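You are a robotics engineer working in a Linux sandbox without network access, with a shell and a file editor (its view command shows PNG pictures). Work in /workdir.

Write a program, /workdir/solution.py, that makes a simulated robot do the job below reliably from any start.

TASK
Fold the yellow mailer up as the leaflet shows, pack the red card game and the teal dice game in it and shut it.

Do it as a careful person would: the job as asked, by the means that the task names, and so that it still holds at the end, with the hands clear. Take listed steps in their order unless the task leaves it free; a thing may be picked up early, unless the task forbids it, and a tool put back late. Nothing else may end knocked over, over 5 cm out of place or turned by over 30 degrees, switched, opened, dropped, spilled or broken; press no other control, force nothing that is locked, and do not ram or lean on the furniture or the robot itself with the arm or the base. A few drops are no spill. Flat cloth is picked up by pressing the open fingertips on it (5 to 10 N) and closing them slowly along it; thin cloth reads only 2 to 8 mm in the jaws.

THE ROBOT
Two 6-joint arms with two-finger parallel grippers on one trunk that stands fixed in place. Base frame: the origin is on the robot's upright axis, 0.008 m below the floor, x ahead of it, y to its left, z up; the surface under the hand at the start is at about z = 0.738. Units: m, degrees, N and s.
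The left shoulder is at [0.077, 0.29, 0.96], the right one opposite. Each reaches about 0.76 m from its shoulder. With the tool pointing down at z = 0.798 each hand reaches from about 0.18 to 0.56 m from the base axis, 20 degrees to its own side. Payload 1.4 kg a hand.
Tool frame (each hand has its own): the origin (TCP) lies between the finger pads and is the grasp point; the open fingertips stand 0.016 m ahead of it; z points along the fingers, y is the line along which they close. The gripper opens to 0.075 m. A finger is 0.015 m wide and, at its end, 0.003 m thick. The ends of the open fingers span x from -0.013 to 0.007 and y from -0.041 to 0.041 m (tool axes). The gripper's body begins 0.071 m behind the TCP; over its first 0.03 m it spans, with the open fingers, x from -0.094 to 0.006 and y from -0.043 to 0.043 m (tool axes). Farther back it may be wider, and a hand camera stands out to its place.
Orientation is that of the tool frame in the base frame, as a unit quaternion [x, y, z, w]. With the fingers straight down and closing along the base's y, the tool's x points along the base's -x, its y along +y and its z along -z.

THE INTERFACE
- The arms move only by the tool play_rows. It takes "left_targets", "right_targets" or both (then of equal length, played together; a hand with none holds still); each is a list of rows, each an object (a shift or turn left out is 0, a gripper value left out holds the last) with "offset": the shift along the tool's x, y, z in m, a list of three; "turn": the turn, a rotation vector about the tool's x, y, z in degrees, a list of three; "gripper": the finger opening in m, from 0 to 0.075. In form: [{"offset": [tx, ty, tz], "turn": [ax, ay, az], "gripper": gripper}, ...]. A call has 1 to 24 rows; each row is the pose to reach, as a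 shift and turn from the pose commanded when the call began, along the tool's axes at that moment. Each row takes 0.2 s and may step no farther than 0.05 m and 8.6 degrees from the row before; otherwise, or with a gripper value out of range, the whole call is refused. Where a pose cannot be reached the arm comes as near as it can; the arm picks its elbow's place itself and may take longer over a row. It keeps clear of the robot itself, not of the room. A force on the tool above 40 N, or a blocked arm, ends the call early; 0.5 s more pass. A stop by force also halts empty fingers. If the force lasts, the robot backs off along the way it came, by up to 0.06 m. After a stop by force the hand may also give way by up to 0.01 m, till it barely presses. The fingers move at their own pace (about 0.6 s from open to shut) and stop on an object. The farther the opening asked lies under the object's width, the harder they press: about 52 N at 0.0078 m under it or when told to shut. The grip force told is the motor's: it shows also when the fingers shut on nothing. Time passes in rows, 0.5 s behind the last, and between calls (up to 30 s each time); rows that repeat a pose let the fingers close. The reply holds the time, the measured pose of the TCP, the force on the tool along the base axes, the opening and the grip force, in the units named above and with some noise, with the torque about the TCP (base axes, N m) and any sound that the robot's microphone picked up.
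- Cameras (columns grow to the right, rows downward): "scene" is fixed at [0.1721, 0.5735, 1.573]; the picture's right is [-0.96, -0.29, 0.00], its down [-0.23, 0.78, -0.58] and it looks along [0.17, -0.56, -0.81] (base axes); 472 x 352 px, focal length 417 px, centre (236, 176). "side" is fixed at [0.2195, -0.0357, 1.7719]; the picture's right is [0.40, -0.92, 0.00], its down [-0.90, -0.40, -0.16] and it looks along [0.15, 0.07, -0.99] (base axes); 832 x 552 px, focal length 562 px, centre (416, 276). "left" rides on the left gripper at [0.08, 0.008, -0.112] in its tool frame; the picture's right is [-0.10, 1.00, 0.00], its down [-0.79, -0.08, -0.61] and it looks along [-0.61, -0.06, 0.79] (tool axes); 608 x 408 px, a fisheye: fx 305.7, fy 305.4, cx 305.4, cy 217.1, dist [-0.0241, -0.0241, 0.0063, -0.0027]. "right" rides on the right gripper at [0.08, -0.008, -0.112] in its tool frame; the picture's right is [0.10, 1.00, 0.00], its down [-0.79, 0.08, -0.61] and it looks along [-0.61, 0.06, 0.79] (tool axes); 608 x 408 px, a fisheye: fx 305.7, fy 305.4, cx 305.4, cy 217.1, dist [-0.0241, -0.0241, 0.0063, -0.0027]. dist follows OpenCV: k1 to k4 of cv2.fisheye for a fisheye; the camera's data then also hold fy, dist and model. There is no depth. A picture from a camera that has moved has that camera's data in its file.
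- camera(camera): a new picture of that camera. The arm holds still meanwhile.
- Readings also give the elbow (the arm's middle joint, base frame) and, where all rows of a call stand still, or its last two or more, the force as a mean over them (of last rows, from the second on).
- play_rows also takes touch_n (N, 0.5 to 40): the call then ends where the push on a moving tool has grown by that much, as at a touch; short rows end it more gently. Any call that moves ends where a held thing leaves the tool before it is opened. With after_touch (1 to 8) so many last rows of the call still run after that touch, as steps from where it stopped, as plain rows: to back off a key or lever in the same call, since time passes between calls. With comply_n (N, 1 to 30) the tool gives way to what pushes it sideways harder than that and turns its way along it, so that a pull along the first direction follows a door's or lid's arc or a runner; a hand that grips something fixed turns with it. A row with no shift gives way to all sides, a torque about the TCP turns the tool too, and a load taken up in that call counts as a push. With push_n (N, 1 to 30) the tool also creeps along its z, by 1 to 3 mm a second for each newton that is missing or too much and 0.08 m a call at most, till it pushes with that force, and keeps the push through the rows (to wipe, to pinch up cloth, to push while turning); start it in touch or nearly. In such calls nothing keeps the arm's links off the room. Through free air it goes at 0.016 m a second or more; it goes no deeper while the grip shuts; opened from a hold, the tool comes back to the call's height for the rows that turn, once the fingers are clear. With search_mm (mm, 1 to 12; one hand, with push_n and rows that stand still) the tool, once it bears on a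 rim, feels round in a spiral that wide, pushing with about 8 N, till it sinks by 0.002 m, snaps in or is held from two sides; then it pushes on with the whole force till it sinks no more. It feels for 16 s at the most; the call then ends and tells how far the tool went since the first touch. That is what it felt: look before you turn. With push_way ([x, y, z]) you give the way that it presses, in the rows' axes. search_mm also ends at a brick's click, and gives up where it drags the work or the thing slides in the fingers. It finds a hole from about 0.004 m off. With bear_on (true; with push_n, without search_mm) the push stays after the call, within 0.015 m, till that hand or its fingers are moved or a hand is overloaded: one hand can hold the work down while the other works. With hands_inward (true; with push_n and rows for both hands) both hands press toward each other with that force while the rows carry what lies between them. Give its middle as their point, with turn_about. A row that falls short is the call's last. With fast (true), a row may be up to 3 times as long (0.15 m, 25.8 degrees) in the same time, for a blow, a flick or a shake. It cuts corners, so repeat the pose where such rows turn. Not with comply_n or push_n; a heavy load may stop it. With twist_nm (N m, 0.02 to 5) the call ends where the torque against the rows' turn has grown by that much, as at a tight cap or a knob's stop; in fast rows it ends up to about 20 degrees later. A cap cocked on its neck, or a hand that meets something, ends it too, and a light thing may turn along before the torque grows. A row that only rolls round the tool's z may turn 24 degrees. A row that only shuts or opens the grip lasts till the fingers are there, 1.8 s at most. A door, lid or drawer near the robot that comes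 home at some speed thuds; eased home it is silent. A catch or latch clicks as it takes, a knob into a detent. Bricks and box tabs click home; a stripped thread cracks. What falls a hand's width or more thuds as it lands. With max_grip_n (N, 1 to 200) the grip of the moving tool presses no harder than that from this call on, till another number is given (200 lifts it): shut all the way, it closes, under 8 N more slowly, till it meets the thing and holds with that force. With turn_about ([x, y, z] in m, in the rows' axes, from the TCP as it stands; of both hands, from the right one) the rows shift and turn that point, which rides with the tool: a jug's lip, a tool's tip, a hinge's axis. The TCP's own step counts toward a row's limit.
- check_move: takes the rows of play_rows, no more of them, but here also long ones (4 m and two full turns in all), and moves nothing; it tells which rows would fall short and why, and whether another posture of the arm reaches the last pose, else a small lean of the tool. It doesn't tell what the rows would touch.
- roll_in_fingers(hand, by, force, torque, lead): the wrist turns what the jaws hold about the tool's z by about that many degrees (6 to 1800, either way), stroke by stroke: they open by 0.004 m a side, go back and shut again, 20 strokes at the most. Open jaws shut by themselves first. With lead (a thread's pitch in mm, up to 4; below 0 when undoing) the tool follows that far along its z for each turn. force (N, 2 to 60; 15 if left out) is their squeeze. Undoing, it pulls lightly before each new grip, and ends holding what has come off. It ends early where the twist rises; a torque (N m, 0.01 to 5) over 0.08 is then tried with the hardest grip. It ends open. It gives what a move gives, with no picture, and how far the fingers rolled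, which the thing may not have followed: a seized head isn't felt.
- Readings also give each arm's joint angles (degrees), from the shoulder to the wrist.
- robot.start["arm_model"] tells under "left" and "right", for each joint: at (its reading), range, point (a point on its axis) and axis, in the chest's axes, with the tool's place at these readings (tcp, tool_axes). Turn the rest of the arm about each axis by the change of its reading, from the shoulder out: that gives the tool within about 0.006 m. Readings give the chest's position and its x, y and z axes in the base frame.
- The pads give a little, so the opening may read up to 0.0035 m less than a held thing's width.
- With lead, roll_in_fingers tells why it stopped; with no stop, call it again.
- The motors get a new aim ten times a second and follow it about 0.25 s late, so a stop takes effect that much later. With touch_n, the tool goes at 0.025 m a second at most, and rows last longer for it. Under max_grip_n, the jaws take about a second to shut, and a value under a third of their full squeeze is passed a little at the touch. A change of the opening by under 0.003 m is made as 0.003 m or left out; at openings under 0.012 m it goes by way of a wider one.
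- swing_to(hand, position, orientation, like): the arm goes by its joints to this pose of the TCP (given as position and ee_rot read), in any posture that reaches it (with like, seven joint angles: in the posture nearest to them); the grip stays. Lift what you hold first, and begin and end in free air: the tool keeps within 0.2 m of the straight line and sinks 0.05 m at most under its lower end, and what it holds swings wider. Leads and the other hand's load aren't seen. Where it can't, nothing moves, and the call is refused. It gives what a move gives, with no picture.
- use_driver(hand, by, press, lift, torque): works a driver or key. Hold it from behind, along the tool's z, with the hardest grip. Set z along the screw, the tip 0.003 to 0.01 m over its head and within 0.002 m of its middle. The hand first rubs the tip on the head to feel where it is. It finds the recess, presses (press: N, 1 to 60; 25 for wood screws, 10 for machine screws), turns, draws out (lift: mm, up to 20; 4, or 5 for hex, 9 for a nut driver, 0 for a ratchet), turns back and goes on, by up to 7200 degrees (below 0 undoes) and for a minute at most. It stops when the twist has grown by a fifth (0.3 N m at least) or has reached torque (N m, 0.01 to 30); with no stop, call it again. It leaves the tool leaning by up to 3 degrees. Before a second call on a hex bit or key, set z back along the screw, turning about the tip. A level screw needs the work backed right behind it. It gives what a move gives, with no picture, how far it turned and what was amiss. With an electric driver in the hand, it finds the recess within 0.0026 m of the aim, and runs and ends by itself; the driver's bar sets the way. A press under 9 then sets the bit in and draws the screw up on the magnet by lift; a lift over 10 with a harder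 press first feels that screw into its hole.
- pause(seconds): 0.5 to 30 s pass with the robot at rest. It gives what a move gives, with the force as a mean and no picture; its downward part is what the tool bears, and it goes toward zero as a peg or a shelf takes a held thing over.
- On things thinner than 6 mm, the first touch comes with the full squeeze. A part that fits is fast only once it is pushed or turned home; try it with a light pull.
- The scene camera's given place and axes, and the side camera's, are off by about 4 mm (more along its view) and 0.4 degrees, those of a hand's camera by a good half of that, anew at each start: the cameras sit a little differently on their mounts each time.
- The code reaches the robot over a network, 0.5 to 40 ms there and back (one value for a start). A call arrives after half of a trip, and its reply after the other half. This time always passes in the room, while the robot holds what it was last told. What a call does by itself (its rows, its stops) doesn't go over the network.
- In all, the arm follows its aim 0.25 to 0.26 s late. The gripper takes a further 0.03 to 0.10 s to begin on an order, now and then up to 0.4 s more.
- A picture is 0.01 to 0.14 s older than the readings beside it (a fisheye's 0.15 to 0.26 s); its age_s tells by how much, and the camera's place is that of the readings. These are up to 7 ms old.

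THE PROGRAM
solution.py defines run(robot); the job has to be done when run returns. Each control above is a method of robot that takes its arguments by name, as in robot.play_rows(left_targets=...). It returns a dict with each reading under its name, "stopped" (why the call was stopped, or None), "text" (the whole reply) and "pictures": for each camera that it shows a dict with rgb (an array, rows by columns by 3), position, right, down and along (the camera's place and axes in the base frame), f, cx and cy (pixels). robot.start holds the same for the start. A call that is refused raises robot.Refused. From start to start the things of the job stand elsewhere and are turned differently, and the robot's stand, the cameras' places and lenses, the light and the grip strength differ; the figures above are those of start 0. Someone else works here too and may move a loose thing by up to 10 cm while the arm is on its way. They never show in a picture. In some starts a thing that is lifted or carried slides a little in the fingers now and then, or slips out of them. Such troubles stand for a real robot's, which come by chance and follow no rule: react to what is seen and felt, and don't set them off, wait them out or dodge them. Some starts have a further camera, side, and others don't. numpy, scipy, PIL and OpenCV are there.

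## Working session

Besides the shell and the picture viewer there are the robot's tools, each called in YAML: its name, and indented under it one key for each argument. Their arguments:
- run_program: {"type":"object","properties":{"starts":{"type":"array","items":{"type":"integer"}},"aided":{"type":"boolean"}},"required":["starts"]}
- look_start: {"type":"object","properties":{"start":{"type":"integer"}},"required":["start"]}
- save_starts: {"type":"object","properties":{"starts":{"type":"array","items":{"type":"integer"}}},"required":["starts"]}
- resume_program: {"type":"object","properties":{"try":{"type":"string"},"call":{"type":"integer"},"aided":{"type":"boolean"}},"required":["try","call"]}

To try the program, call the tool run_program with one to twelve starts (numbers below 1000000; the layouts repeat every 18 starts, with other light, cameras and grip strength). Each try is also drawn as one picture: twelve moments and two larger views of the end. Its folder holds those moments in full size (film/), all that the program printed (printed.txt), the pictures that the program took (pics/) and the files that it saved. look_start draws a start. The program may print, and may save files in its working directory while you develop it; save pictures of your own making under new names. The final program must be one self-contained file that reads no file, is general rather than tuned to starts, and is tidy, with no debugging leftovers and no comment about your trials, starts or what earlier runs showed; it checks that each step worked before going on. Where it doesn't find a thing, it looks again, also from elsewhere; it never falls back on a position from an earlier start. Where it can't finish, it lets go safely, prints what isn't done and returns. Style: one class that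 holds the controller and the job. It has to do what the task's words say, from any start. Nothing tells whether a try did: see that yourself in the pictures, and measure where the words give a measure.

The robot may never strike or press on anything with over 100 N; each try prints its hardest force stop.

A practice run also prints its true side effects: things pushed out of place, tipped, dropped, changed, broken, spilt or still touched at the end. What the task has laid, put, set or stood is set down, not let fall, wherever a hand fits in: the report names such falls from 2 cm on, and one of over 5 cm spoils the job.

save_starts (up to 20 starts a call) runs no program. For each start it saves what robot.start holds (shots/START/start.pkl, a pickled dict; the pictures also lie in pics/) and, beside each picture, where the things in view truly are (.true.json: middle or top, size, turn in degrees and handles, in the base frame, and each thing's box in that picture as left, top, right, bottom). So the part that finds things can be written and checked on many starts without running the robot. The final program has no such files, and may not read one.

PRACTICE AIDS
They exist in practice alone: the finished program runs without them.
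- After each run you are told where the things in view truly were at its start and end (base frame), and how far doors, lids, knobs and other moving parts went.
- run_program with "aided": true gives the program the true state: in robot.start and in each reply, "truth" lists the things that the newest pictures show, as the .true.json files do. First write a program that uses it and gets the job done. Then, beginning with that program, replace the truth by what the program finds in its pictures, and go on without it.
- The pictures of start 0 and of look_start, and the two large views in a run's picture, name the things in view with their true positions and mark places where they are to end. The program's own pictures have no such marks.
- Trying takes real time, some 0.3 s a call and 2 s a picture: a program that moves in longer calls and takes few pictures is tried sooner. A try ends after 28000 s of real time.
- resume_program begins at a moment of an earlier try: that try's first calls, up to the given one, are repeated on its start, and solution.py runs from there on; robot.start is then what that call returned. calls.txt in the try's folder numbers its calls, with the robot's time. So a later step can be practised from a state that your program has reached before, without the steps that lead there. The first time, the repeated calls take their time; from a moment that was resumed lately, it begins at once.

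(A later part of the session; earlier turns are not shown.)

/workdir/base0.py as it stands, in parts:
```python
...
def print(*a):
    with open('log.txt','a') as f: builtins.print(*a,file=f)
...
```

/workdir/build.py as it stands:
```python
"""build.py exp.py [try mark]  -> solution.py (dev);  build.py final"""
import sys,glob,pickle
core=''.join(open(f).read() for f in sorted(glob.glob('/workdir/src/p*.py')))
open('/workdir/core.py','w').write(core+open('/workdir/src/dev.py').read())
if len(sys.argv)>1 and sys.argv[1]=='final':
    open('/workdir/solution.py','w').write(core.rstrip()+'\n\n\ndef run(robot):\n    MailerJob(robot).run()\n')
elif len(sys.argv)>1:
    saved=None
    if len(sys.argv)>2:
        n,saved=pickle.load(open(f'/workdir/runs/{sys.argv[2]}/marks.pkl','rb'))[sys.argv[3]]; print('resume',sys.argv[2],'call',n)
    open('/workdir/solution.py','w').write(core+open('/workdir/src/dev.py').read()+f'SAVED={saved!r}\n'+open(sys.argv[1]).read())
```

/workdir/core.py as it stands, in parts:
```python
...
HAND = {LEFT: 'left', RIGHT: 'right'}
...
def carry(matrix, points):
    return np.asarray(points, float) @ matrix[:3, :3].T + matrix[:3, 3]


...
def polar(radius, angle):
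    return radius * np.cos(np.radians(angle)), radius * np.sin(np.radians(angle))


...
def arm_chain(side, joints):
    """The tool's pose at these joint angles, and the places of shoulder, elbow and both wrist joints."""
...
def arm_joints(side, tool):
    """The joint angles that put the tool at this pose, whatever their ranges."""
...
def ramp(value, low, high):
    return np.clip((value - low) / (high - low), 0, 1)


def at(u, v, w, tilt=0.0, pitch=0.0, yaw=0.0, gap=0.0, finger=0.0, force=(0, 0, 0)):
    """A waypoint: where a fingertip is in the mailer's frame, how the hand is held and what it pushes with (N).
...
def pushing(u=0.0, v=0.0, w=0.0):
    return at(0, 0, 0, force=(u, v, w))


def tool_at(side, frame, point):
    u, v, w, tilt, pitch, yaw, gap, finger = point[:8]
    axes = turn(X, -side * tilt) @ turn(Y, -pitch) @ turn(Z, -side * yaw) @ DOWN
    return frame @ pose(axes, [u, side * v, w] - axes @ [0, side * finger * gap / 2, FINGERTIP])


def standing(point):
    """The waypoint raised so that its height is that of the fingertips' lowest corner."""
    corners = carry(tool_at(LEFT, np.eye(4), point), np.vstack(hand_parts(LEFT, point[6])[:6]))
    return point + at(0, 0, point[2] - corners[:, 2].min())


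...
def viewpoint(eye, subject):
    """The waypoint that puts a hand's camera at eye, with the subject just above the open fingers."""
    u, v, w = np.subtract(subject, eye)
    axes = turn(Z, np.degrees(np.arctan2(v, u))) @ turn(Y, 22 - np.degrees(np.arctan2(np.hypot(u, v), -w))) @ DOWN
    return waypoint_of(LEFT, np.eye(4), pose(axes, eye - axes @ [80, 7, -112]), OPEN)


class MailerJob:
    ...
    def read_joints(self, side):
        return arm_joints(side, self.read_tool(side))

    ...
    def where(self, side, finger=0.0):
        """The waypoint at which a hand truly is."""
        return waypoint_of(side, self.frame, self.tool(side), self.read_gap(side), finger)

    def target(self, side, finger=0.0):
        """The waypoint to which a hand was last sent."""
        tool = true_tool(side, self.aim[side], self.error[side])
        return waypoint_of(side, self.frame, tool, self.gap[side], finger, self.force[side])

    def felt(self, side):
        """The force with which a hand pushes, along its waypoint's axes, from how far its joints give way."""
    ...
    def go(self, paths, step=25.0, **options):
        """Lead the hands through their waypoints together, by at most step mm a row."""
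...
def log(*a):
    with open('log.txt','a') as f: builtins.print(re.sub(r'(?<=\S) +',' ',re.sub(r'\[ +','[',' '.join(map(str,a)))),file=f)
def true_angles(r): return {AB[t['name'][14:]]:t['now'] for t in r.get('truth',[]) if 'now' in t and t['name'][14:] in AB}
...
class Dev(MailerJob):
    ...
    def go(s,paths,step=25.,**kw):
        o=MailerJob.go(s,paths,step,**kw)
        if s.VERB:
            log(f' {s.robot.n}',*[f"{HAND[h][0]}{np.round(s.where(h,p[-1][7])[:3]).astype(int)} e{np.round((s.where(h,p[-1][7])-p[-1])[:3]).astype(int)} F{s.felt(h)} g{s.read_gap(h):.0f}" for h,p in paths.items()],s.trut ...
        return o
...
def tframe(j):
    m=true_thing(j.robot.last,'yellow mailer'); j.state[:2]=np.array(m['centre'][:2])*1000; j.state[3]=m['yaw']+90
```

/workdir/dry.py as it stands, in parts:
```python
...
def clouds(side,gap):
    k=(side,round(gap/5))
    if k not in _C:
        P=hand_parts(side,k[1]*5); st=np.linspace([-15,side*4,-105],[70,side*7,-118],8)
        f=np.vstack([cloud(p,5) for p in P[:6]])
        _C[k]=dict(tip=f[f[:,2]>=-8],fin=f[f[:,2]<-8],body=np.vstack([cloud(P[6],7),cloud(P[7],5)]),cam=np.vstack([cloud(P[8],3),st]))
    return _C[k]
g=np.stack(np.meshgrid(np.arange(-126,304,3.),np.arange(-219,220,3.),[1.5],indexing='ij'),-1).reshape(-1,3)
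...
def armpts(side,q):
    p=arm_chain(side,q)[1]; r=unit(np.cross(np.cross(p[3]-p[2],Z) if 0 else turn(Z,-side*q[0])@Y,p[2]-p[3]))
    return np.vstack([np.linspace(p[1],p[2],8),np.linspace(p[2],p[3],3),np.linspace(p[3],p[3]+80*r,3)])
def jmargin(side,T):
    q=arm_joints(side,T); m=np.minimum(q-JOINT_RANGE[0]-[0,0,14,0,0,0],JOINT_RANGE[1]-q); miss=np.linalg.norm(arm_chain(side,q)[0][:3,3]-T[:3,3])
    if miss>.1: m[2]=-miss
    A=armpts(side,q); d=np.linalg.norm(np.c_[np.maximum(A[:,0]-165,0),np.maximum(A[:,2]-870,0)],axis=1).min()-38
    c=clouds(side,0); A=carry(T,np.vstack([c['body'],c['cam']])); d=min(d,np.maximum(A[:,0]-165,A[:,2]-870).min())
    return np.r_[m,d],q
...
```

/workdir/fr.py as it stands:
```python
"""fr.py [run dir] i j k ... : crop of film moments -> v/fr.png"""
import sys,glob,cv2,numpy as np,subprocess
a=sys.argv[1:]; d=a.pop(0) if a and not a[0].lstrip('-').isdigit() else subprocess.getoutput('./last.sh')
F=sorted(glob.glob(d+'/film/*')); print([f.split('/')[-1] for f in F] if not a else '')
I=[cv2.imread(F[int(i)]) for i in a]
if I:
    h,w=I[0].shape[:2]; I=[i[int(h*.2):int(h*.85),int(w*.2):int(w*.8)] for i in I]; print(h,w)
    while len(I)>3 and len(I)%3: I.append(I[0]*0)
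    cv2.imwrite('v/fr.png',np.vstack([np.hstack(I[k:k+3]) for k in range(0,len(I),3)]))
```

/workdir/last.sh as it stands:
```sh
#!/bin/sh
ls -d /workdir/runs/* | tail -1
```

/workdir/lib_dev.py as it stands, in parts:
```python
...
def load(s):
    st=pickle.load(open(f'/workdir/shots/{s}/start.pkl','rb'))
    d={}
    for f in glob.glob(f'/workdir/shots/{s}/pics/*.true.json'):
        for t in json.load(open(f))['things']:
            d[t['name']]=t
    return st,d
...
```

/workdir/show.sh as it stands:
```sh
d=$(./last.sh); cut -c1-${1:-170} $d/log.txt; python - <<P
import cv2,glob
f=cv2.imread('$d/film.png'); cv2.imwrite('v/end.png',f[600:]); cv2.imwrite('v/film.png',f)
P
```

resume_program:
  try: "012_start3"
  call: 36
  aided: true

```text
start 3: the program ran to its end; ended at 69 s after 18 calls; force stops 0; side effects: mailer is still touched; picture: runs/028_start3/film.png
truly, at the start (base frame, m): yellow mailer middle [0.369, -0.066, 0.733], turned -104.0 degrees; red card game middle [0.392, 0.307, 0.743], turned 127.0 degrees; yellow mailer inside top [0.372, -0.067, 0.735], turned -104.0 degrees; teal dice game middle [0.482, -0.372, 0.744], turned -94.0 degrees; yellow mailer left front ear middle [0.307, 0.071, 0.733], turned to -0.0 degrees (shut 90.0, open 0.0); yellow mailer right outer wall middle [0.339, -0.186, 0.733], turned to 0.0 degrees (shut 90.0, open 0.0); yellow mailer right wall top middle [0.332, -0.218, 0.733], turned to 0.0 degrees (shut 90.0, open 0.0); yellow mailer left outer wall middle [0.398, 0.053, 0.733], turned to 0.0 degrees (shut 90.0, open 0.0); yellow mailer right back ear middle [0.43, -0.203, 0.733], turned to 0.0 degrees (shut 90.0, open 0.0); yellow mailer left wall top middle [0.405, 0.085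, 0.733], turned to 0.0 degrees (shut 90.0, open 0.0); yellow mailer right inner wall middle [0.324, -0.249, 0.733], turned to 0.0 degrees (shut 90.0, open 0.0); yellow mailer left inner wall middle [0.413, 0.117, 0.733], turned to 0.0 degrees (shut 90.0, open 0.0); yellow mailer right front ear middle [0.251, -0.159, 0.733], turned to -0.0 degrees (shut 90.0, open 0.0); yellow mailer front wall middle [0.278, -0.044, 0.733], turned to 0.0 degrees (shut 90.0, open 0.0); yellow mailer back wall middle [0.46, -0.088, 0.733], turned to -0.0 degrees (shut 90.0, open 0.0); yellow mailer left back ear middle [0.486, 0.027, 0.733], turned to 0.0 degrees (shut 90.0, open 0.0)
truly, at the end (base frame, m): yellow mailer middle [0.382, -0.055, 0.733], turned -103.0 degrees; red card game middle [0.392, 0.307, 0.743], turned 127.0 degrees; yellow mailer inside top [0.386, -0.056, 0.735], turned -103.0 degrees; teal dice game middle [0.482, -0.372, 0.744], turned -94.0 degrees; yellow mailer right outer wall middle [0.353, -0.174, 0.733], turned to 0.0 degrees (shut 90.0, open 0.0); yellow mailer front wall middle [0.291, -0.033, 0.733], turned to 0.0 degrees (shut 90.0, open 0.0); yellow mailer right wall top middle [0.345, -0.206, 0.733], turned to -0.0 degrees (shut 90.0, open 0.0); yellow mailer left outer wall middle [0.41, 0.065, 0.733], turned to 0.0 degrees (shut 90.0, open 0.0); yellow mailer right back ear middle [0.444, -0.191, 0.733], turned to 0.0 degrees (shut 90.0, open 0.0); yellow mailer left front ear middle [0.32, 0.082, 0.733], turned to 0.0 degrees (shut 90.0, open 0.0); yellow mailer right inner wall middle [0.338, -0.238, 0.733], turned to -0.0 degrees (shut 90.0, open 0.0); yellow mailer back wall middle [0.473, -0.076, 0.733], turned to -0.0 degrees (shut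 90.0, open 0.0); yellow mailer left wall top middle [0.418, 0.097, 0.733], turned to -0.0 degrees (shut 90.0, open 0.0); yellow mailer right front ear middle [0.264, -0.148, 0.733], turned to 0.0 degrees (shut 90.0, open 0.0); yellow mailer left back ear middle [0.499, 0.039, 0.733], turned to 0.0 degrees (shut 90.0, open 0.0); yellow mailer left inner wall middle [0.426, 0.128, 0.733], turned to -0.0 degrees (shut 90.0, open 0.0)
truly, parts that move: yellow mailer left front ear turns from 90 (shut) to 0 (open) degrees: -0 at the start, -0 to -0 on the way, 0 at the end; yellow mailer right outer wall turns from 90 (shut) to 0 (open) degrees: 0 at the start, 0 to 0 on the way, 0 at the end; yellow mailer right wall top turns from 90 (shut) to 0 (open) degrees: 0 at the start, 0 to 0 on the way, -0 at the end; yellow mailer left outer wall turns from 90 (shut) to 0 (open) degrees: 0 at the start, 0 to 0 on the way, 0 at the end; yellow mailer right back ear turns from 90 (shut) to 0 (open) degrees: 0 at the start, 0 to 0 on the way, 0 at the end; yellow mailer left wall top turns from 90 (shut) to 0 (open) degrees: 0 at the start, 0 to 0 on the way, -0 at the end; yellow mailer right inner wall turns from 90 (shut) to 0 (open) degrees: 0 at the start, 0 to 0 on the way, -0 at the end; yellow mailer left inner wall turns from 90 (shut) to 0 (open) degrees: 0 at the start, 0 to 0 on the way, -0 at the end
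```

```bash
cd /workdir && ./show.sh; python fr.py 3 5 7 9 10 11
```

```text
 39 r[195 142 4] e[-2 1 0] F[0.4 -0.2 -1.9] g30 l[180 14 4] e[-5 -1 -3] F[-0.4 0.5 -9.8] g0 M[381 -54 733] -13
 40 r[196 127 6] e[-1 -3 2] F[1.3 -5. -3.2] g31 l[180 11 6] e[-5 -4 -1] F[-0.5 -2. -9.8] g0 
 41 r[194 97 46] e[-3 -14 3] F[0.5 -0.2 -0.3] g30 
 42 r[186 150 41] e[1 0 1] F[0.2 -0.4 -0.7] g0 l[182 15 40] e[-3 0 -7] F[-1.8 1.2 2.3] g0 M[382 -55 733] -13
== MARK pried call 42 t 50.9 M[382 -55 733] -13
 43 r[190 145 7] e[0 0 0] F[0.3 -0.3 -0.1] g0 l[-18 21 14] e[-3 1 -2] F[0.9 -0.5 -0.9] g0 
 44 l[-20 21 6] e[-5 1 -2] F[2.7 -1.4 -16.8] g0 
 45 r[189 117 7] e[-1 0 0] F[0.6 -0.6 -0.6] g0 
 46 r[185 106 10] e[-5 1 -6] F[0.6 -0.5 -0.4] g0 
 47 r[182 76 28] e[-3 1 -4] F[0.6 -0.4 0. ] g0 
 48 r[158 70 32] e[-2 0 -3] F[-0.1 0.4 0.4] g0 
 49 r[131 72 30] e[1 0 0] F[-0.3 0.1 -0.1] g0 
== MARK under call 49 t 63.2 M[382 -55 733] -13
 50 r[117 71 33] e[-4 -1 0] F[-0.2 0.1 0.2] g0 
 51 r[99 70 50] e[-8 -2 1] F[-0.2 -0. -0.2] g0 
 52 r[68 72 58] e[-14 0 -3] F[-0.4 -0.1 -0.3] g0 
 53 r[44 72 57] e[-17 0 -6] F[-0. -0.4 -0.7] g0 
 54 r[20 74 46] e[-19 2 -9] F[-0. 0.1 -0.2] g0 
== MARK up call 54 t 69.4 M[382 -55 733] -13
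END t 69.4 calls 54 M[382 -55 733] -13

400 640
```

View /workdir/v/fr.png

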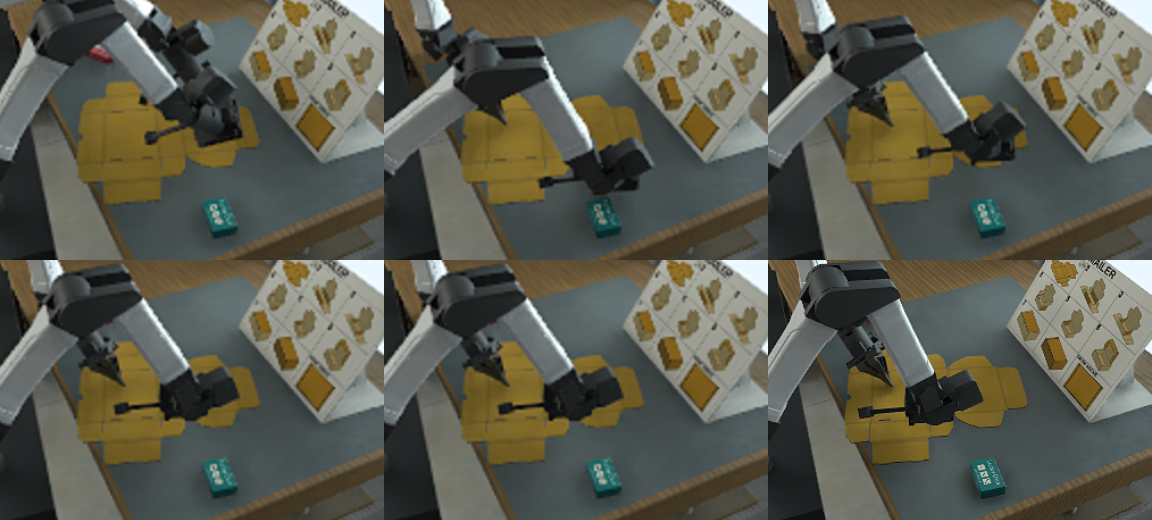

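```bash
cd /workdir && cat > e8.py <<'E'
def experiment(j):
    W=-1
    H=standing(at(20,5,3,35,8,90))
    def A(): return true_angles(j.robot.last).get('front',-99)
    p=standing(at(-132,25,0,20,0,90,30,-1))
    j.go({W:[p+at(0,0,80),p+at(0,0,35)],-W:[H+at(0,0,80),H+at(0,0,35)]})
    j.go({W:[p+at(0,0,15)],-W:[H+at(0,0,8),H,H+pushing(w=-18)]},step=8)
    for tilt,pit,N,st in ((20,8,5,20),(20,8,5,2),(20,-6,5,20),(20,-6,5,2),(20,8,2.5,20),(20,-6,2.5,20),(20,8,8,20),(20,-6,8,20),(0,8,5,20),(0,-6,5,20),(20,20,5,20)):
        tframe(j); p=standing(at(-131,25,0,tilt,pit,90,30,-1)); q=p+at(10,0,0)
        j.go({W:[p+at(0,0,15),p+at(0,0,6),p,p+pushing(w=-1.5)]},step=8); w0=j.where(W,-1)-p
        j.go({W:[q+pushing(2,0,-1.5),q+pushing(N,0,-1.5)]},step=5); w1=j.where(W,-1)-p; a1=A()
        j.go({W:[q+at(0,0,10,force=(N,0,0))]},step=st); w2=j.where(W,-1)-p; a2=A()
        j.reading=j.robot.pause(seconds=3); w3=j.where(W,-1)-p
        log(tilt,pit,N,st,w0[[0,2]],w1[[0,2]],a1,w2[[0,2]],a2,w3[[0,2]],A())
        j.go({W:[q+at(-8,0,12)]},step=12)
E
python build.py e8.py 012_start3 drag
```

```text
resume 012_start3 call 36
```

resume_program:
  try: "012_start3"
  call: 36
  aided: true

```text
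start 3: the program ran to its end; ended at 132 s after 57 calls; force stops 1, the hardest at 43 N; side effects: mailer is still touched; picture: runs/029_start3/film.png
truly, at the start (base frame, m): yellow mailer middle [0.369, -0.066, 0.733], turned -104.0 degrees; red card game middle [0.392, 0.307, 0.743], turned 127.0 degrees; yellow mailer inside top [0.372, -0.067, 0.735], turned -104.0 degrees; teal dice game middle [0.482, -0.372, 0.744], turned -94.0 degrees; yellow mailer left front ear middle [0.307, 0.071, 0.733], turned to -0.0 degrees (shut 90.0, open 0.0); yellow mailer right outer wall middle [0.339, -0.186, 0.733], turned to 0.0 degrees (shut 90.0, open 0.0); yellow mailer right wall top middle [0.332, -0.218, 0.733], turned to 0.0 degrees (shut 90.0, open 0.0); yellow mailer left outer wall middle [0.398, 0.053, 0.733], turned to 0.0 degrees (shut 90.0, open 0.0); yellow mailer right back ear middle [0.43, -0.203, 0.733], turned to 0.0 degrees (shut 90.0, open 0.0); yellow mailer left wall top middle [0.405, 0.085, 0.733], turned to 0.0 degrees (shut 90.0, open 0.0); yellow mailer right inner wall middle [0.324, -0.249, 0.733], turned to 0.0 degrees (shut 90.0, open 0.0); yellow mailer left inner wall middle [0.413, 0.117, 0.733], turned to 0.0 degrees (shut 90.0, open 0.0); yellow mailer right front ear middle [0.251, -0.159, 0.733], turned to -0.0 degrees (shut 90.0, open 0.0); yellow mailer front wall middle [0.278, -0.044, 0.733], turned to 0.0 degrees (shut 90.0, open 0.0); yellow mailer back wall middle [0.46, -0.088, 0.733], turned to -0.0 degrees (shut 90.0, open 0.0); yellow mailer left back ear middle [0.486, 0.027, 0.733], turned to 0.0 degrees (shut 90.0, open 0.0)
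truly, at the end (base frame, m): yellow mailer middle [0.42, -0.062, 0.733], turned -98.0 degrees; red card game middle [0.392, 0.307, 0.743], turned 127.0 degrees; yellow mailer inside top [0.424, -0.062, 0.735], turned -98.0 degrees; teal dice game middle [0.482, -0.372, 0.744], turned -94.0 degrees; yellow mailer front wall middle [0.328, -0.05, 0.734], turned to 1.1 degrees (shut 90.0, open 0.0); yellow mailer left outer wall middle [0.436, 0.06, 0.733], turned to -0.0 degrees (shut 90.0, open 0.0); yellow mailer right front ear middle [0.313, -0.167, 0.734], turned to -0.0 degrees (shut 90.0, open 0.0); yellow mailer back wall middle [0.513, -0.074, 0.733], turned to -0.0 degrees (shut 90.0, open 0.0); yellow mailer left front ear middle [0.344, 0.068, 0.734], turned to 0.0 degrees (shut 90.0, open 0.0); yellow mailer left wall top middle [0.441, 0.093, 0.733], turned to -0.0 degrees (shut 90.0, open 0.0); yellow mailer right outer wall middle [0.404, -0.184, 0.733], turned to -0.0 degrees (shut 90.0, open 0.0); yellow mailer left back ear middle [0.527, 0.044, 0.733], turned to 0.0 degrees (shut 90.0, open 0.0); yellow mailer left inner wall middle [0.445, 0.125, 0.733], turned to 0.0 degrees (shut 90.0, open 0.0); yellow mailer right back ear middle [0.496, -0.191, 0.733], turned to 0.0 degrees (shut 90.0, open 0.0); yellow mailer right wall top middle [0.4, -0.216, 0.733], turned to -0.0 degrees (shut 90.0, open 0.0); yellow mailer lid middle [0.604, -0.086, 0.733], turned to 0.0 degrees (shut 90.0, open 0.0)
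truly, parts that move: yellow mailer left front ear turns from 90 (shut) to 0 (open) degrees: -0 at the start, -0 to -0 on the way, 0 at the end; yellow mailer right outer wall turns from 90 (shut) to 0 (open) degrees: 0 at the start, 0 to 0 on the way, -0 at the end; yellow mailer right wall top turns from 90 (shut) to 0 (open) degrees: 0 at the start, 0 to 0 on the way, -0 at the end; yellow mailer left outer wall turns from 90 (shut) to 0 (open) degrees: 0 at the start, 0 to 0 on the way, -0 at the end; yellow mailer right back ear turns from 90 (shut) to 0 (open) degrees: 0 at the start, 0 to 0 on the way, 0 at the end; yellow mailer left wall top turns from 90 (shut) to 0 (open) degrees: 0 at the start, 0 to 0 on the way, -0 at the end; yellow mailer right inner wall turns from 90 (shut) to 0 (open) degrees: 0 at the start, 0 to 0 on the way, 0 at the end; yellow mailer left inner wall turns from 90 (shut) to 0 (open) degrees: 0 at the start, 0 to 0 on the way, 0 at the end
```

```bash
cd /workdir && ./show.sh
```

```text
20 8 5 20 [-0.6 1.1] [11. 2.6] 0.2 [11.2 8.5] 5.2 [11.5 8.5] 5.3
20 8 5 2 [-2.4 1. ] [11.3 3.1] 0.3 [11.7 7.6] 4.3 [11.7 7.6] 4.3
  KEY 50 right hand out of reach, approached as far as the arm can row 1 (row 1: the arm would meet the other arm; short by 0.009 m and 1.0 degrees)
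  KEY 51 right hand out of reach, approached as far as the arm can row 1 (row 1: the arm would meet the other arm; short by 0.032 m and 5.0 degrees)
20 -6 5 20 [-0.2 3.4] [0.4 3.4] -0.0 [0.4 3.4] -0.0 [0.2 3.4] -0.0
  KEY 55 right hand out of reach, approached as far as the arm can row 1 (row 1: the arm would meet the other arm; short by 0.005 m and 1.0 degrees)
  KEY 56 right hand out of reach, approached as far as the arm can row 1 (row 1: the arm would meet the other arm; short by 0.014 m and 2.0 degrees)
20 -6 5 2 [3.1 2.1] [5.1 2.4] -0.0 [5.1 2.5] -0.0 [5.1 2.5] -0.0
20 8 2.5 20 [3. -0.3] [6. -0.1] 0.0 [6.5 1.1] 0.0 [6.5 1.1] 0.0
  KEY 65 right hand out of reach, approached as far as the arm can row 2 (row 2: the arm would meet the other arm; short by 0.011 m and 1.0 degrees)
  KEY 66 right hand out of reach, approached as far as the arm can row 1 (row 1: the arm would meet the other arm; short by 0.036 m and 6.0 degrees)
20 -6 2.5 20 [4.7 1.4] [5.8 1.8] -0.0 [5.6 1.8] -0.0 [5.6 1.8] -0.0
  STOP 70 stopped in row 3 (right hand): the force on the tool passed its limit at 43 N (the readings are from after the stop); the commanded pose is now the measured one
20 8 8 20 [2.5 -3.7] [3.6 1.5] 0.0 [52. 19.6] 1.0 [52.1 19.6] 1.0
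  KEY 75 right hand out of reach, approached as far as the arm can row 3 (row 3: the arm would meet the other arm; short by 0.007 m and 1.0 degrees)
  KEY 76 right hand out of reach, approached as far as the arm can row 1 (row 1: the arm would meet the other arm; short by 0.044 m and 8.0 degrees)
20 -6 8 20 [-0.2 2.9] [1.9 3.7] -0.0 [1.8 3.7] -0.0 [1.9 3.7] -0.0
  KEY 78 right hand out of reach, approached as far as the arm can row 1 (row 1: the arm would meet the other arm; short by 0.009 m and 1.0 degrees)
  KEY 79 right hand out of reach, approached as far as the arm can row 1 (row 1: the arm would meet the other arm; short by 0.002 m and 5.0 degrees)
  KEY 80 right hand out of reach, approached as far as the arm can row 1 (row 1: the arm would meet the other arm; short by 0.005 m and 5.0 degrees)
  KEY 81 right hand out of reach, approached as far as the arm can row 1 (row 1: the arm would meet the other arm; short by 0.008 m and 6.0 degrees)
0 8 5 20 [1.9 8.7] [1.9 8.7] -0.0 [1.9 8.7] -0.0 [1.9 8.7] -0.0
  KEY 83 right hand out of reach, approached as far as the arm can row 1 (row 1: the arm would meet the other arm; short by 0.002 m and 5.0 degrees)
  KEY 84 right hand out of reach, approached as far as the arm can row 1 (row 1: the arm would meet the other arm; short by 0.003 m and 5.0 degrees)
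  KEY 85 right hand out of reach, approached as far as the arm can row 1 (row 1: the arm would meet the other arm; short by 0.007 m and 5.0 degrees)
  KEY 86 right hand out of reach, approached as far as the arm can row 1 (row 1: the arm would meet the other arm; short by 0.011 m and 5.0 degrees)
0 -6 5 20 [1.9 5.7] [1.9 5.7] -0.0 [1.9 5.7] -0.0 [1.9 5.7] -0.0
  KEY 88 right hand out of reach, approached as far as the arm can row 1 (row 1: the arm would meet the other arm; short by 0.003 m and 5.0 degrees)
20 20 5 20 [11.8 0. ] [15.3 1.3] 0.0 [41.7 10.5] 1.1 [47.4 14.1] 1.1
END t 132.2 calls 93 front=1 M[420 -62 733] -8
```

```bash
cd /workdir
cat > fake.py <<'E'
"""fake.py exp.py try mark : dry run, prints per call the least hand-hand clearance (commanded) and joint/keep-out margin"""
import sys,os
from dry import *
import core
def allpts(side,T,gap): return carry(T,np.vstack(list(clouds(side,gap).values())))
def between(T,g):
    A,B=allpts(1,T[1],g[1]),allpts(-1,T[-1],g[-1]); a,b=armpts(1,arm_joints(1,T[1])),armpts(-1,arm_joints(-1,T[-1])); tB,tb=cKDTree(B),cKDTree(b)
    return min(tB.query(A)[0].min(),tB.query(a)[0].min()-38,tb.query(A)[0].min()-38,tb.query(a)[0].min()-76)
class Fake(Dev):
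    worst=[]; THR=25
    def read_tool(s,side): return arm_chain(side,s.aim[side])[0] if hasattr(s,'aim') else tool_at(side,np.eye(4),at(300,130,990))
    def read_gap(s,side): return s.gap[side]
    def mark(s,n): print('mark',n)
    def learn_lag(s,*a): pass
    def tlook(s,subject=(10,0,30),eye=(-120,240,270)): s.go({h:[viewpoint(eye,subject)] for h in HAND},step=40)
    def play(s,plan,**kw):
        s.robot.n+=1; d=[];m=[]
        for k in range(len(next(iter(plan.values())))):
            for h in plan: s.command[h]=plan[h][k][0]; m.append(jmargin(h,s.command[h])[0])
            if k%2==0 or k==len(plan[h])-1: d.append(between(s.command,s.gap))
        m=np.min(m,0)
        if min(d)<s.THR or m.min()<5: print('call',s.robot.n,'hands %.0f at %d/%d'%(min(d),np.argmin(d),len(d)),'margin %.0f'%m.min(),'bsepyrC'[m.argmin()],*[np.round(s.target(h)[:7]).astype(int) for h in plan])
        return True
class R:
    start={'time':0}; Refused=Exception
    def pause(s,**k): return {'time':0}
def fake(run=None,mark=None):
    return Fake(R(),pickle.load(open(f'runs/{run}/marks.pkl','rb'))[mark][1] if run else None)
core.log=lambda *a:None
if __name__=='__main__':
    j=fake(*sys.argv[2:4]); log=core.log; tframe=lambda j:None
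    if len(sys.argv)>4: Fake.THR=float(sys.argv[4])
    exec(open(sys.argv[1]).read()); experiment(j)
E
python fake.py e8.py 012_start3 drag 40 | head -12
```

```text
call 37 hands 7 at 4/6 margin 43 e [-117   25   37   20    0   90   30] [20  5 42 35  8 90  0]
call 38 hands 6 at 3/6 margin 42 e [-117   25   17   20    0   90   30] [20  5  7 35  8 90  0]
call 39 hands 15 at 0/4 margin 28 C [-116   26    4   20    8   90   30]
call 40 hands 3 at 1/3 margin 38 e [-106   26    4   20    8   90   30]
call 41 hands 7 at 0/1 margin 40 e [-106   26   14   20    8   90   30]
call 43 hands 9 at 0/2 margin 33 C [-114   26   16   20    8   90   30]
call 44 hands 19 at 1/3 margin 27 C [-116   26    4   20    8   90   30]
call 45 hands 3 at 1/3 margin 38 e [-106   26    4   20    8   90   30]
call 46 hands 6 at 0/4 margin 40 e [-106   26   14   20    8   90   30]
call 48 hands 9 at 0/2 margin 33 C [-114   26   16   20    8   90   30]
call 49 hands 2 at 3/4 margin 41 e [-116   24    4   20   -6   90   30]
call 50 hands -3 at 2/3 margin 46 e [-106   24    4   20   -6   90   30]
```

```bash
cd /workdir && cat > e8.py <<'E'
def experiment(j):
    W=-1
    H=standing(at(30,22,3,40,0,90))
    p=standing(at(-131,62,0,38,8,90,30,-1))
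    j.go({W:[p+at(0,0,80),p+at(0,0,35)],-W:[H+at(0,0,80),H+at(0,0,35)]})
    j.go({W:[p+at(0,0,8),p,p+pushing(w=-1.5)],-W:[H+at(0,0,8),H,H+pushing(w=-18)]},step=8)
    j.VERB=True
    def arc(a,N=0,T=0):
        c,s=polar(1,a); return p+at(67-57*c,0,57*s,0,a/8,force=(N*c+T*s,0,-N*s+T*c))
    j.go({W:[arc(0,2,-1.5),arc(0,5,-1.5)]},step=5)
    for a in (8,16,28,42,58,75): j.go({W:[arc(a,5,min(a,10+.43*a)*.045)]},step=6)
    j.go({W:[arc(75),arc(55),arc(35),arc(32)+at(-10,0,2)]},step=8); j.mark('pried')
    def arc2(a,T=0):
        c,s=polar(1,a); k=ramp(a,75,100); r=59-14*k
        return at(-64-r*c-4*s,62,1.5+r*s-14*(1-k)+5*ramp(a,100,170),38,14,90,force=(T*s,0,T*c))
    j.go({W:[arc2(35)+at(-10,0,14),arc2(35)+at(-10,0,0),arc2(35)+pushing(1)]},step=8)
    for a in (50,70,90,110,130,150,165,175): j.go({W:[arc2(a,(10+.43*a)*.045*min(1,(a-30)/45))+pushing(1.5*(1-ramp(a,50,90)))]},step=6)
    j.go({W:[arc2(175),arc2(150),arc2(120),arc2(90),arc2(80)+at(-10,0,0),arc2(80)+at(-10,0,40)]},step=8); j.mark('front')
E
python fake.py e8.py 012_start3 drag 30; python build.py e8.py 012_start3 drag
```

```text
mark pried
call 47 hands 87 at 4/5 margin -4 C [-115   62   21   38   14   90    0]
mark front
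resume 012_start3 call 36
```

```bash
cd /workdir && sed -i 's/38,14,90,force/38,10,90,force/' e8.py && python build.py e8.py 012_start3 drag
```

```text
resume 012_start3 call 36
```

resume_program:
  try: "012_start3"
  call: 36
  aided: true

```text
start 3: the program ran to its end; ended at 70 s after 20 calls; force stops 0; side effects: mailer is still touched; picture: runs/030_start3/film.png
truly, at the start (base frame, m): yellow mailer middle [0.369, -0.066, 0.733], turned -104.0 degrees; red card game middle [0.392, 0.307, 0.743], turned 127.0 degrees; yellow mailer inside top [0.372, -0.067, 0.735], turned -104.0 degrees; teal dice game middle [0.482, -0.372, 0.744], turned -94.0 degrees; yellow mailer left front ear middle [0.307, 0.071, 0.733], turned to -0.0 degrees (shut 90.0, open 0.0); yellow mailer right outer wall middle [0.339, -0.186, 0.733], turned to 0.0 degrees (shut 90.0, open 0.0); yellow mailer right wall top middle [0.332, -0.218, 0.733], turned to 0.0 degrees (shut 90.0, open 0.0); yellow mailer left outer wall middle [0.398, 0.053, 0.733], turned to 0.0 degrees (shut 90.0, open 0.0); yellow mailer right back ear middle [0.43, -0.203, 0.733], turned to 0.0 degrees (shut 90.0, open 0.0); yellow mailer left wall top middle [0.405, 0.085, 0.733], turned to 0.0 degrees (shut 90.0, open 0.0); yellow mailer right inner wall middle [0.324, -0.249, 0.733], turned to 0.0 degrees (shut 90.0, open 0.0); yellow mailer left inner wall middle [0.413, 0.117, 0.733], turned to 0.0 degrees (shut 90.0, open 0.0); yellow mailer right front ear middle [0.251, -0.159, 0.733], turned to -0.0 degrees (shut 90.0, open 0.0); yellow mailer front wall middle [0.278, -0.044, 0.733], turned to 0.0 degrees (shut 90.0, open 0.0); yellow mailer back wall middle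 [0.46, -0.088, 0.733], turned to -0.0 degrees (shut 90.0, open 0.0); yellow mailer left back ear middle [0.486, 0.027, 0.733], turned to 0.0 degrees (shut 90.0, open 0.0)
truly, at the end (base frame, m): yellow mailer middle [0.384, -0.055, 0.733], turned -102.0 degrees; red card game middle [0.392, 0.307, 0.743], turned 127.0 degrees; yellow mailer inside top [0.388, -0.056, 0.735], turned -102.0 degrees; teal dice game middle [0.482, -0.372, 0.744], turned -94.0 degrees; yellow mailer back wall middle [0.475, -0.075, 0.733], turned to 0.0 degrees (shut 90.0, open 0.0); yellow mailer left outer wall middle [0.41, 0.065, 0.733], turned to 0.0 degrees (shut 90.0, open 0.0); yellow mailer left back ear middle [0.499, 0.041, 0.733], turned to 0.1 degrees (shut 90.0, open 0.0); yellow mailer right front ear middle [0.268, -0.152, 0.733], turned to 0.0 degrees (shut 90.0, open 0.0); yellow mailer front wall middle [0.293, -0.036, 0.733], turned to 0.0 degrees (shut 90.0, open 0.0); yellow mailer left wall top middle [0.417, 0.097, 0.733], turned to -0.0 degrees (shut 90.0, open 0.0); yellow mailer right outer wall middle [0.358, -0.176, 0.733], turned to 0.0 degrees (shut 90.0, open 0.0); yellow mailer left front ear middle [0.319, 0.08, 0.733], turned to 0.0 degrees (shut 90.0, open 0.0); yellow mailer left inner wall middle [0.424, 0.129, 0.733], turned to -0.0 degrees (shut 90.0, open 0.0); yellow mailer lid middle [0.565, -0.095, 0.733], turned to -0.0 degrees (shut 90.0, open 0.0); yellow mailer right wall top middle [0.351, -0.208, 0.733], turned to -0.0 degrees (shut 90.0, open 0.0); yellow mailer right back ear middle [0.449, -0.191, 0.733], turned to 0.0 degrees (shut 90.0, open 0.0)
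truly, parts that move: yellow mailer left front ear turns from 90 (shut) to 0 (open) degrees: -0 at the start, -0 to -0 on the way, 0 at the end; yellow mailer right outer wall turns from 90 (shut) to 0 (open) degrees: 0 at the start, 0 to 0 on the way, 0 at the end; yellow mailer right wall top turns from 90 (shut) to 0 (open) degrees: 0 at the start, 0 to 0 on the way, -0 at the end; yellow mailer left outer wall turns from 90 (shut) to 0 (open) degrees: 0 at the start, 0 to 0 on the way, 0 at the end; yellow mailer right back ear turns from 90 (shut) to 0 (open) degrees: 0 at the start, 0 to 0 on the way, 0 at the end; yellow mailer left wall top turns from 90 (shut) to 0 (open) degrees: 0 at the start, 0 to 0 on the way, -0 at the end; yellow mailer right inner wall turns from 90 (shut) to 0 (open) degrees: 0 at the start, 0 to 0 on the way, -0 at the end; yellow mailer left inner wall turns from 90 (shut) to 0 (open) degrees: 0 at the start, 0 to 0 on the way, -0 at the end
```

```bash
cd /workdir && ./show.sh
```

```text
 39 r[-100 59 11] e[21 -3 7] F[2.7 -3.2 -5.4] g30 M[384 -55 733] -12
 40 r[-92 53 24] e[28 -9 12] F[0.6 -0.9 -1. ] g30 
 41 r[-91 54 30] e[28 -8 11] F[-0.1 -0.1 -0. ] g30 
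 42 r[-91 59 38] e[23 -3 7] F[0.4 -0.4 -0.8] g30 
 43 r[-86 63 47] e[20 1 5] F[-0. -0.3 -0.7] g30 
 44 r[-80 69 51] e[14 7 -1] F[-0.6 0.5 1.1] g30 
 45 r[-74 74 52] e[5 12 -7] F[0.3 -0.4 -1. ] g30 
 46 r[-123 63 36] e[0 1 -1] F[0.2 -0.5 -0.1] g30 
== MARK pried call 46 t 54.0 M[384 -55 733] -12
 47 r[-110 60 23] e[5 -2 1] F[-0.4 1.4 2.8] g0 
 48 r[-92 55 41] e[13 -7 8] F[0.6 -0.7 -1.2] g0 
 49 r[-73 53 53] e[15 -9 10] F[0.6 -0.3 -1.2] g0 
 50 r[-54 57 53] e[14 -5 6] F[0.1 0. -0.8] g0 
 51 r[-39 61 48] e[13 -1 4] F[0.4 -0.4 -1.4] g0 
 52 r[-29 64 38] e[9 2 0] F[0.3 -0. -0.1] g0 
 53 r[-25 69 22] e[2 7 -6] F[-0.4 0.8 1.2] g0 
 54 r[-27 72 8] e[-6 10 -10] F[-0.4 1. 1.6] g0 
 55 r[-28 71 6] e[-8 9 -4] F[1.8 -2.8 -6.2] g0 
 56 r[-87 61 87] e[0 -1 1] F[0.4 -0.7 -1.4] g0 
== MARK front call 56 t 70.0 M[384 -55 733] -12
END t 70.0 calls 56 M[384 -55 733] -12
```

```bash
cd /workdir && python - <<'E'
s=open('e8.py').read()
s=s.replace("""    j.VERB=True
""","""    R=[]
    for f in ((0,0,-1.5),(0,0,-4),(0,0,-8),(0,0,-14),(4,0,-14),(-4,0,-14),(0,0,-14),(0,4,-14),(0,-4,-14),(0,0,-14),(0,0,-8),(0,0,-4),(0,0,-2),(0,0,0)):
        j.go({W:[p+pushing(*f)]},step=8); log(f,(j.where(W,-1)-p)[:3],j.felt(W),j.reading['right_ft_force']); R.append((f,j.read_joints(W),arm_joints(W,j.command[W])))
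    pickle.dump(R,open('flex.pkl','wb'))
    j.VERB=True
    j.go({W:[p+at(0,0,6),p,p+pushing(w=-4)]},step=6)
""").replace("j.go({W:[arc(0,2,-1.5),arc(0,5,-1.5)]},step=5)","""for q in (arc(0,3,-4),arc(0,6,-4),arc(0,6,-2),arc(0,6,0)): j.go({W:[q]},step=5)""").replace("""*.045)]},step=6)
""","""*.045)]},step=6)
    if true_angles(j.robot.last)['front']<20: return
""")
open('e8.py','w').write(s)
E
python build.py e8.py 012_start3 drag
```

```text
resume 012_start3 call 36
```

resume_program:
  try: "012_start3"
  call: 36
  aided: true

```text
start 3: the program ran to its end; ended at 67 s after 27 calls; force stops 1, the hardest at 40 N; side effects: mailer is still touched; picture: runs/031_start3/film.png
truly, at the start (base frame, m): yellow mailer middle [0.369, -0.066, 0.733], turned -104.0 degrees; red card game middle [0.392, 0.307, 0.743], turned 127.0 degrees; yellow mailer inside top [0.372, -0.067, 0.735], turned -104.0 degrees; teal dice game middle [0.482, -0.372, 0.744], turned -94.0 degrees; yellow mailer left front ear middle [0.307, 0.071, 0.733], turned to -0.0 degrees (shut 90.0, open 0.0); yellow mailer right outer wall middle [0.339, -0.186, 0.733], turned to 0.0 degrees (shut 90.0, open 0.0); yellow mailer right wall top middle [0.332, -0.218, 0.733], turned to 0.0 degrees (shut 90.0, open 0.0); yellow mailer left outer wall middle [0.398, 0.053, 0.733], turned to 0.0 degrees (shut 90.0, open 0.0); yellow mailer right back ear middle [0.43, -0.203, 0.733], turned to 0.0 degrees (shut 90.0, open 0.0); yellow mailer left wall top middle [0.405, 0.085, 0.733], turned to 0.0 degrees (shut 90.0, open 0.0); yellow mailer right inner wall middle [0.324, -0.249, 0.733], turned to 0.0 degrees (shut 90.0, open 0.0); yellow mailer left inner wall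 middle [0.413, 0.117, 0.733], turned to 0.0 degrees (shut 90.0, open 0.0); yellow mailer right front ear middle [0.251, -0.159, 0.733], turned to -0.0 degrees (shut 90.0, open 0.0); yellow mailer front wall middle [0.278, -0.044, 0.733], turned to 0.0 degrees (shut 90.0, open 0.0); yellow mailer back wall middle [0.46, -0.088, 0.733], turned to -0.0 degrees (shut 90.0, open 0.0); yellow mailer left back ear middle [0.486, 0.027, 0.733], turned to 0.0 degrees (shut 90.0, open 0.0)
truly, at the end (base frame, m): yellow mailer middle [0.39, -0.056, 0.733], turned -101.0 degrees; red card game middle [0.392, 0.307, 0.743], turned 127.0 degrees; yellow mailer inside top [0.394, -0.057, 0.735], turned -101.0 degrees; teal dice game middle [0.482, -0.372, 0.744], turned -94.0 degrees; yellow mailer right front ear middle [0.276, -0.153, 0.733], turned to 0.0 degrees (shut 90.0, open 0.0); yellow mailer back wall middle [0.482, -0.074, 0.733], turned to -0.0 degrees (shut 90.0, open 0.0); yellow mailer left outer wall middle [0.415, 0.065, 0.733], turned to 0.0 degrees (shut 90.0, open 0.0); yellow mailer right outer wall middle [0.366, -0.176, 0.733], turned to -0.0 degrees (shut 90.0, open 0.0); yellow mailer left back ear middle [0.504, 0.042, 0.733], turned to 0.0 degrees (shut 90.0, open 0.0); yellow mailer front wall middle [0.299, -0.037, 0.733], turned to 0.1 degrees (shut 90.0, open 0.0); yellow mailer right wall top middle [0.359, -0.208, 0.733], turned to 0.0 degrees (shut 90.0, open 0.0); yellow mailer left wall top middle [0.421, 0.097, 0.733], turned to 0.0 degrees (shut 90.0, open 0.0); yellow mailer right inner wall middle [0.353, -0.24, 0.733], turned to 0.0 degrees (shut 90.0, open 0.0); yellow mailer left front ear middle [0.323, 0.079, 0.733], turned to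 0.0 degrees (shut 90.0, open 0.0); yellow mailer left inner wall middle [0.428, 0.129, 0.733], turned to 0.0 degrees (shut 90.0, open 0.0); yellow mailer lid middle [0.572, -0.093, 0.733], turned to 0.0 degrees (shut 90.0, open 0.0)
truly, parts that move: yellow mailer left front ear turns from 90 (shut) to 0 (open) degrees: -0 at the start, -0 to -0 on the way, 0 at the end; yellow mailer right outer wall turns from 90 (shut) to 0 (open) degrees: 0 at the start, 0 to 0 on the way, -0 at the end; yellow mailer right wall top turns from 90 (shut) to 0 (open) degrees: 0 at the start, 0 to 0 on the way, 0 at the end; yellow mailer left outer wall turns from 90 (shut) to 0 (open) degrees: 0 at the start, 0 to 0 on the way, 0 at the end; yellow mailer right back ear turns from 90 (shut) to 0 (open) degrees: 0 at the start, 0 to 0 on the way, 0 at the end; yellow mailer left wall top turns from 90 (shut) to 0 (open) degrees: 0 at the start, 0 to 0 on the way, 0 at the end; yellow mailer right inner wall turns from 90 (shut) to 0 (open) degrees: 0 at the start, 0 to 0 on the way, 0 at the end; yellow mailer left inner wall turns from 90 (shut) to 0 (open) degrees: 0 at the start, 0 to 0 on the way, 0 at the end
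```

```bash
cd /workdir && ./show.sh
```

```text
(0, 0, -1.5) [-1.6 2.7 -1.1] [0.1 -0.6 -2.4] [-1.3, -1.6, 8.1]
(0, 0, -4) [-2. 3. -1.4] [0.2 -0.7 -5.3] [-0.8, -1.8, 9.8]
(0, 0, -8) [-1.7 4.5 -2.3] [0.2 -1.2 -10.1] [-4.7, -1.1, 9.6]
  KEY 42 right hand out of reach, approached as far as the arm can row 1 (row 1: the arm would meet the robot's body; short by 0.011 m and 2.0 degrees)
(0, 0, -14) [-2.5 4.1 -2.4] [-0. 0.3 0.5] [-0.7, -1.5, 11.5]
  KEY 43 right hand out of reach, approached as far as the arm can row 1 (row 1: the arm would meet the robot's body; short by 0.018 m and 4.0 degrees)
(4, 0, -14) [-2.1 5.1 -2.6] [-0. 0.3 0.5] [-2.7, 0.9, 9.8]
  KEY 44 right hand out of reach, approached as far as the arm can row 1 (row 1: the arm would meet the robot's body; short by 0.028 m and 6.0 degrees)
(-4, 0, -14) [-1.8 4.9 -2.5] [-0. 0.3 0.5] [-2.3, 0.0, 11.6]
  KEY 45 right hand out of reach, approached as far as the arm can row 1 (row 1: the arm would meet the robot's body; short by 0.024 m and 5.0 degrees)
(0, 0, -14) [-1.8 4.9 -2.5] [-0. 0.3 0.5] [-2.9, 0.4, 12.1]
  KEY 46 right hand out of reach, approached as far as the arm can row 1 (row 1: the arm would meet the robot's body; short by 0.03 m and 6.0 degrees)
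(0, 4, -14) [-1.8 4.9 -2.5] [-0. 0.3 0.5] [-2.0, 0.5, 11.3]
  KEY 47 right hand out of reach, approached as far as the arm can row 1 (row 1: the arm would meet the robot's body; short by 0.014 m and 3.0 degrees)
(0, -4, -14) [-1.8 4.9 -2.5] [-0. 0.3 0.5] [-2.8, 0.3, 12.0]
  KEY 48 right hand out of reach, approached as far as the arm can row 1 (row 1: the arm would meet the robot's body; short by 0.023 m and 5.0 degrees)
(0, 0, -14) [-1.8 4.9 -2.5] [-0. 0.3 0.5] [-2.7, -0.4, 11.3]
  KEY 49 right hand out of reach, approached as far as the arm can row 1 (row 1: the arm would meet the robot's body; short by 0.021 m and 4.0 degrees)
(0, 0, -8) [-1.8 4.9 -2.5] [-0. 0.3 0.5] [-2.9, 0.6, 12.2]
  KEY 50 right hand out of reach, approached as far as the arm can row 1 (row 1: the arm would meet the robot's body; short by 0.012 m and 3.0 degrees)
(0, 0, -4) [-1.9 4.8 -2.5] [-0. 0.3 0.5] [-2.6, -0.3, 12.0]
  KEY 51 right hand out of reach, approached as far as the arm can row 1 (row 1: the arm would meet the robot's body; short by 0.005 m and 2.0 degrees)
(0, 0, -2) [-1.9 4.8 -2.5] [-0. 0.3 0.5] [-2.7, 0.5, 11.3]
(0, 0, 0) [-1.4 3.6 -2.1] [-0.1 0.1 1.8] [-3.7, -1.4, 13.8]
  KEY 53 right hand out of reach, approached as far as the arm can row 4 (row 4: the arm would meet the robot's body; short by 0.014 m and 3.0 degrees)
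 53 r[-133 66 2] e[-2 4 -2] F[0. 0.3 0.4] g30 M[381 -54 733] -13
  STOP 54 stopped in row 5 (right hand): the force on the tool passed its limit at 40 N (the readings are from after the stop); the commanded pose is now the measured one
 54 r[-131 61 5] e[-10 -1 1] F[0.1 0.2 0.1] g30 M[383 -54 733] -14
 55 r[-122 63 3] e[-1 1 -1] F[7. -2.1 -8.1] g30 M[386 -54 733] -14
 56 r[-122 62 4] e[-1 0 0] F[7.4 -3.1 -8.3] g30 
 57 r[-122 62 4] e[-1 0 0] F[7.4 -3.1 -6. ] g30 
 58 r[-101 67 11] e[19 5 -1] F[-0.7 1.1 5.6] g30 M[390 -56 733] -11
 59 r[-95 65 21] e[24 3 2] F[-1.6 1.1 4.7] g30 
 60 r[-92 68 30] e[22 6 0] F[-2.2 1.5 4.8] g30 
 61 r[-87 70 39] e[19 8 -3] F[-3. 2.2 6.6] g30 
 62 r[-82 76 45] e[12 14 -8] F[-2.5 1.2 5.3] g30 
 63 r[-74 82 46] e[4 20 -13] F[-2.2 0.6 3.9] g30 
END t 67.2 calls 63 M[390 -56 733] -11
```

```bash
cd /workdir
cat > e7.py <<'E'
def experiment(j):
    W=-1; j.VERB=True
    H=standing(at(185,25,3,25,34,0))
    for k,(tilt,gap,N) in enumerate(((12,50,5.5),(7,60,7),(18,30,7))):
        p=standing(at(197,131,0,tilt,34,0,gap,1)); s=p+at(0,9,0)
        if not k:
            j.VERB=False; j.go({W:[s+at(0,0,80),s+at(0,0,35)],-W:[H+at(0,0,80),H+at(0,0,35)]}); j.VERB=True
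        j.go({W:[s+at(0,0,30),s+at(0,0,8),s,s+pushing(w=-3.5)],**({} if k else {-W:[H+at(0,0,30),H+at(0,0,8),H,H+pushing(w=-14)]})},step=8)
        def arc(a,N=0,T=0):
            c,s=polar(1,a); return p+at(0,49.5*(c-1),49.5*s,a/2.5,force=(0,-N*c-T*s,-N*s+T*c))
        for q in (arc(0,N,-3.5),arc(0,N,-1.5),arc(0,N,0),*[arc(a,N,min(a,10+.43*a)*.035) for a in (4,9,16,25,38,52)]):
            j.go({W:[q]},step=5); w=j.where(W,1)-p
            if np.hypot(w[1]+49.5,w[2])<38: break
        else: break
    else: return
    j.go({W:[arc(52),arc(35),arc(25)+at(0,10,0),at(185,150,40,45,20,0,0,1)],-W:[H+pushing(w=-14),H+pushing(w=-5),H,H+at(0,0,40)]},step=12)
    j.mark('pried')
    H=standing(at(-15,20,3,40,30,100)); U=standing(at(190,145,3,50,20))
    j.go({W:[U+at(0,0,30),U+at(0,0,20),U],-W:[H+at(0,0,50),H+at(0,0,25),H+at(0,0,8)]},step=15)
    j.go({-W:[H,H+pushing(w=-13)]},step=10)
    for q in (U+at(0,-28,0),U+at(0,-40,10),U+at(-5,-70,25),at(160,70,35,55,15),at(130,72,30,55,0)): j.go({W:[q]},step=10)
    j.mark('under')
    if true_angles(j.robot.last)['back']<5: return
    def arc(a,off=0):
        c,s=polar(1,a); f=.6+a/50; return at(64+61*c+1.5*s+6,72+off,1.5+61*s-4*c,55,0,force=(-f*s,0,f*c))
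    for a in (35,55,80,100,122): j.go({W:[arc(a)]},step=8)
    j.mark('up')
E
sed -i "s/^core.log=.*/core.log=lambda *a:None\nimport collections\ndef true_angles(r): return collections.defaultdict(lambda:90)/" fake.py
python fake.py e7.py 012_start3 drag; python build.py e7.py 012_start3 drag
```

```text
mark pried
mark under
mark up
resume 012_start3 call 36
```

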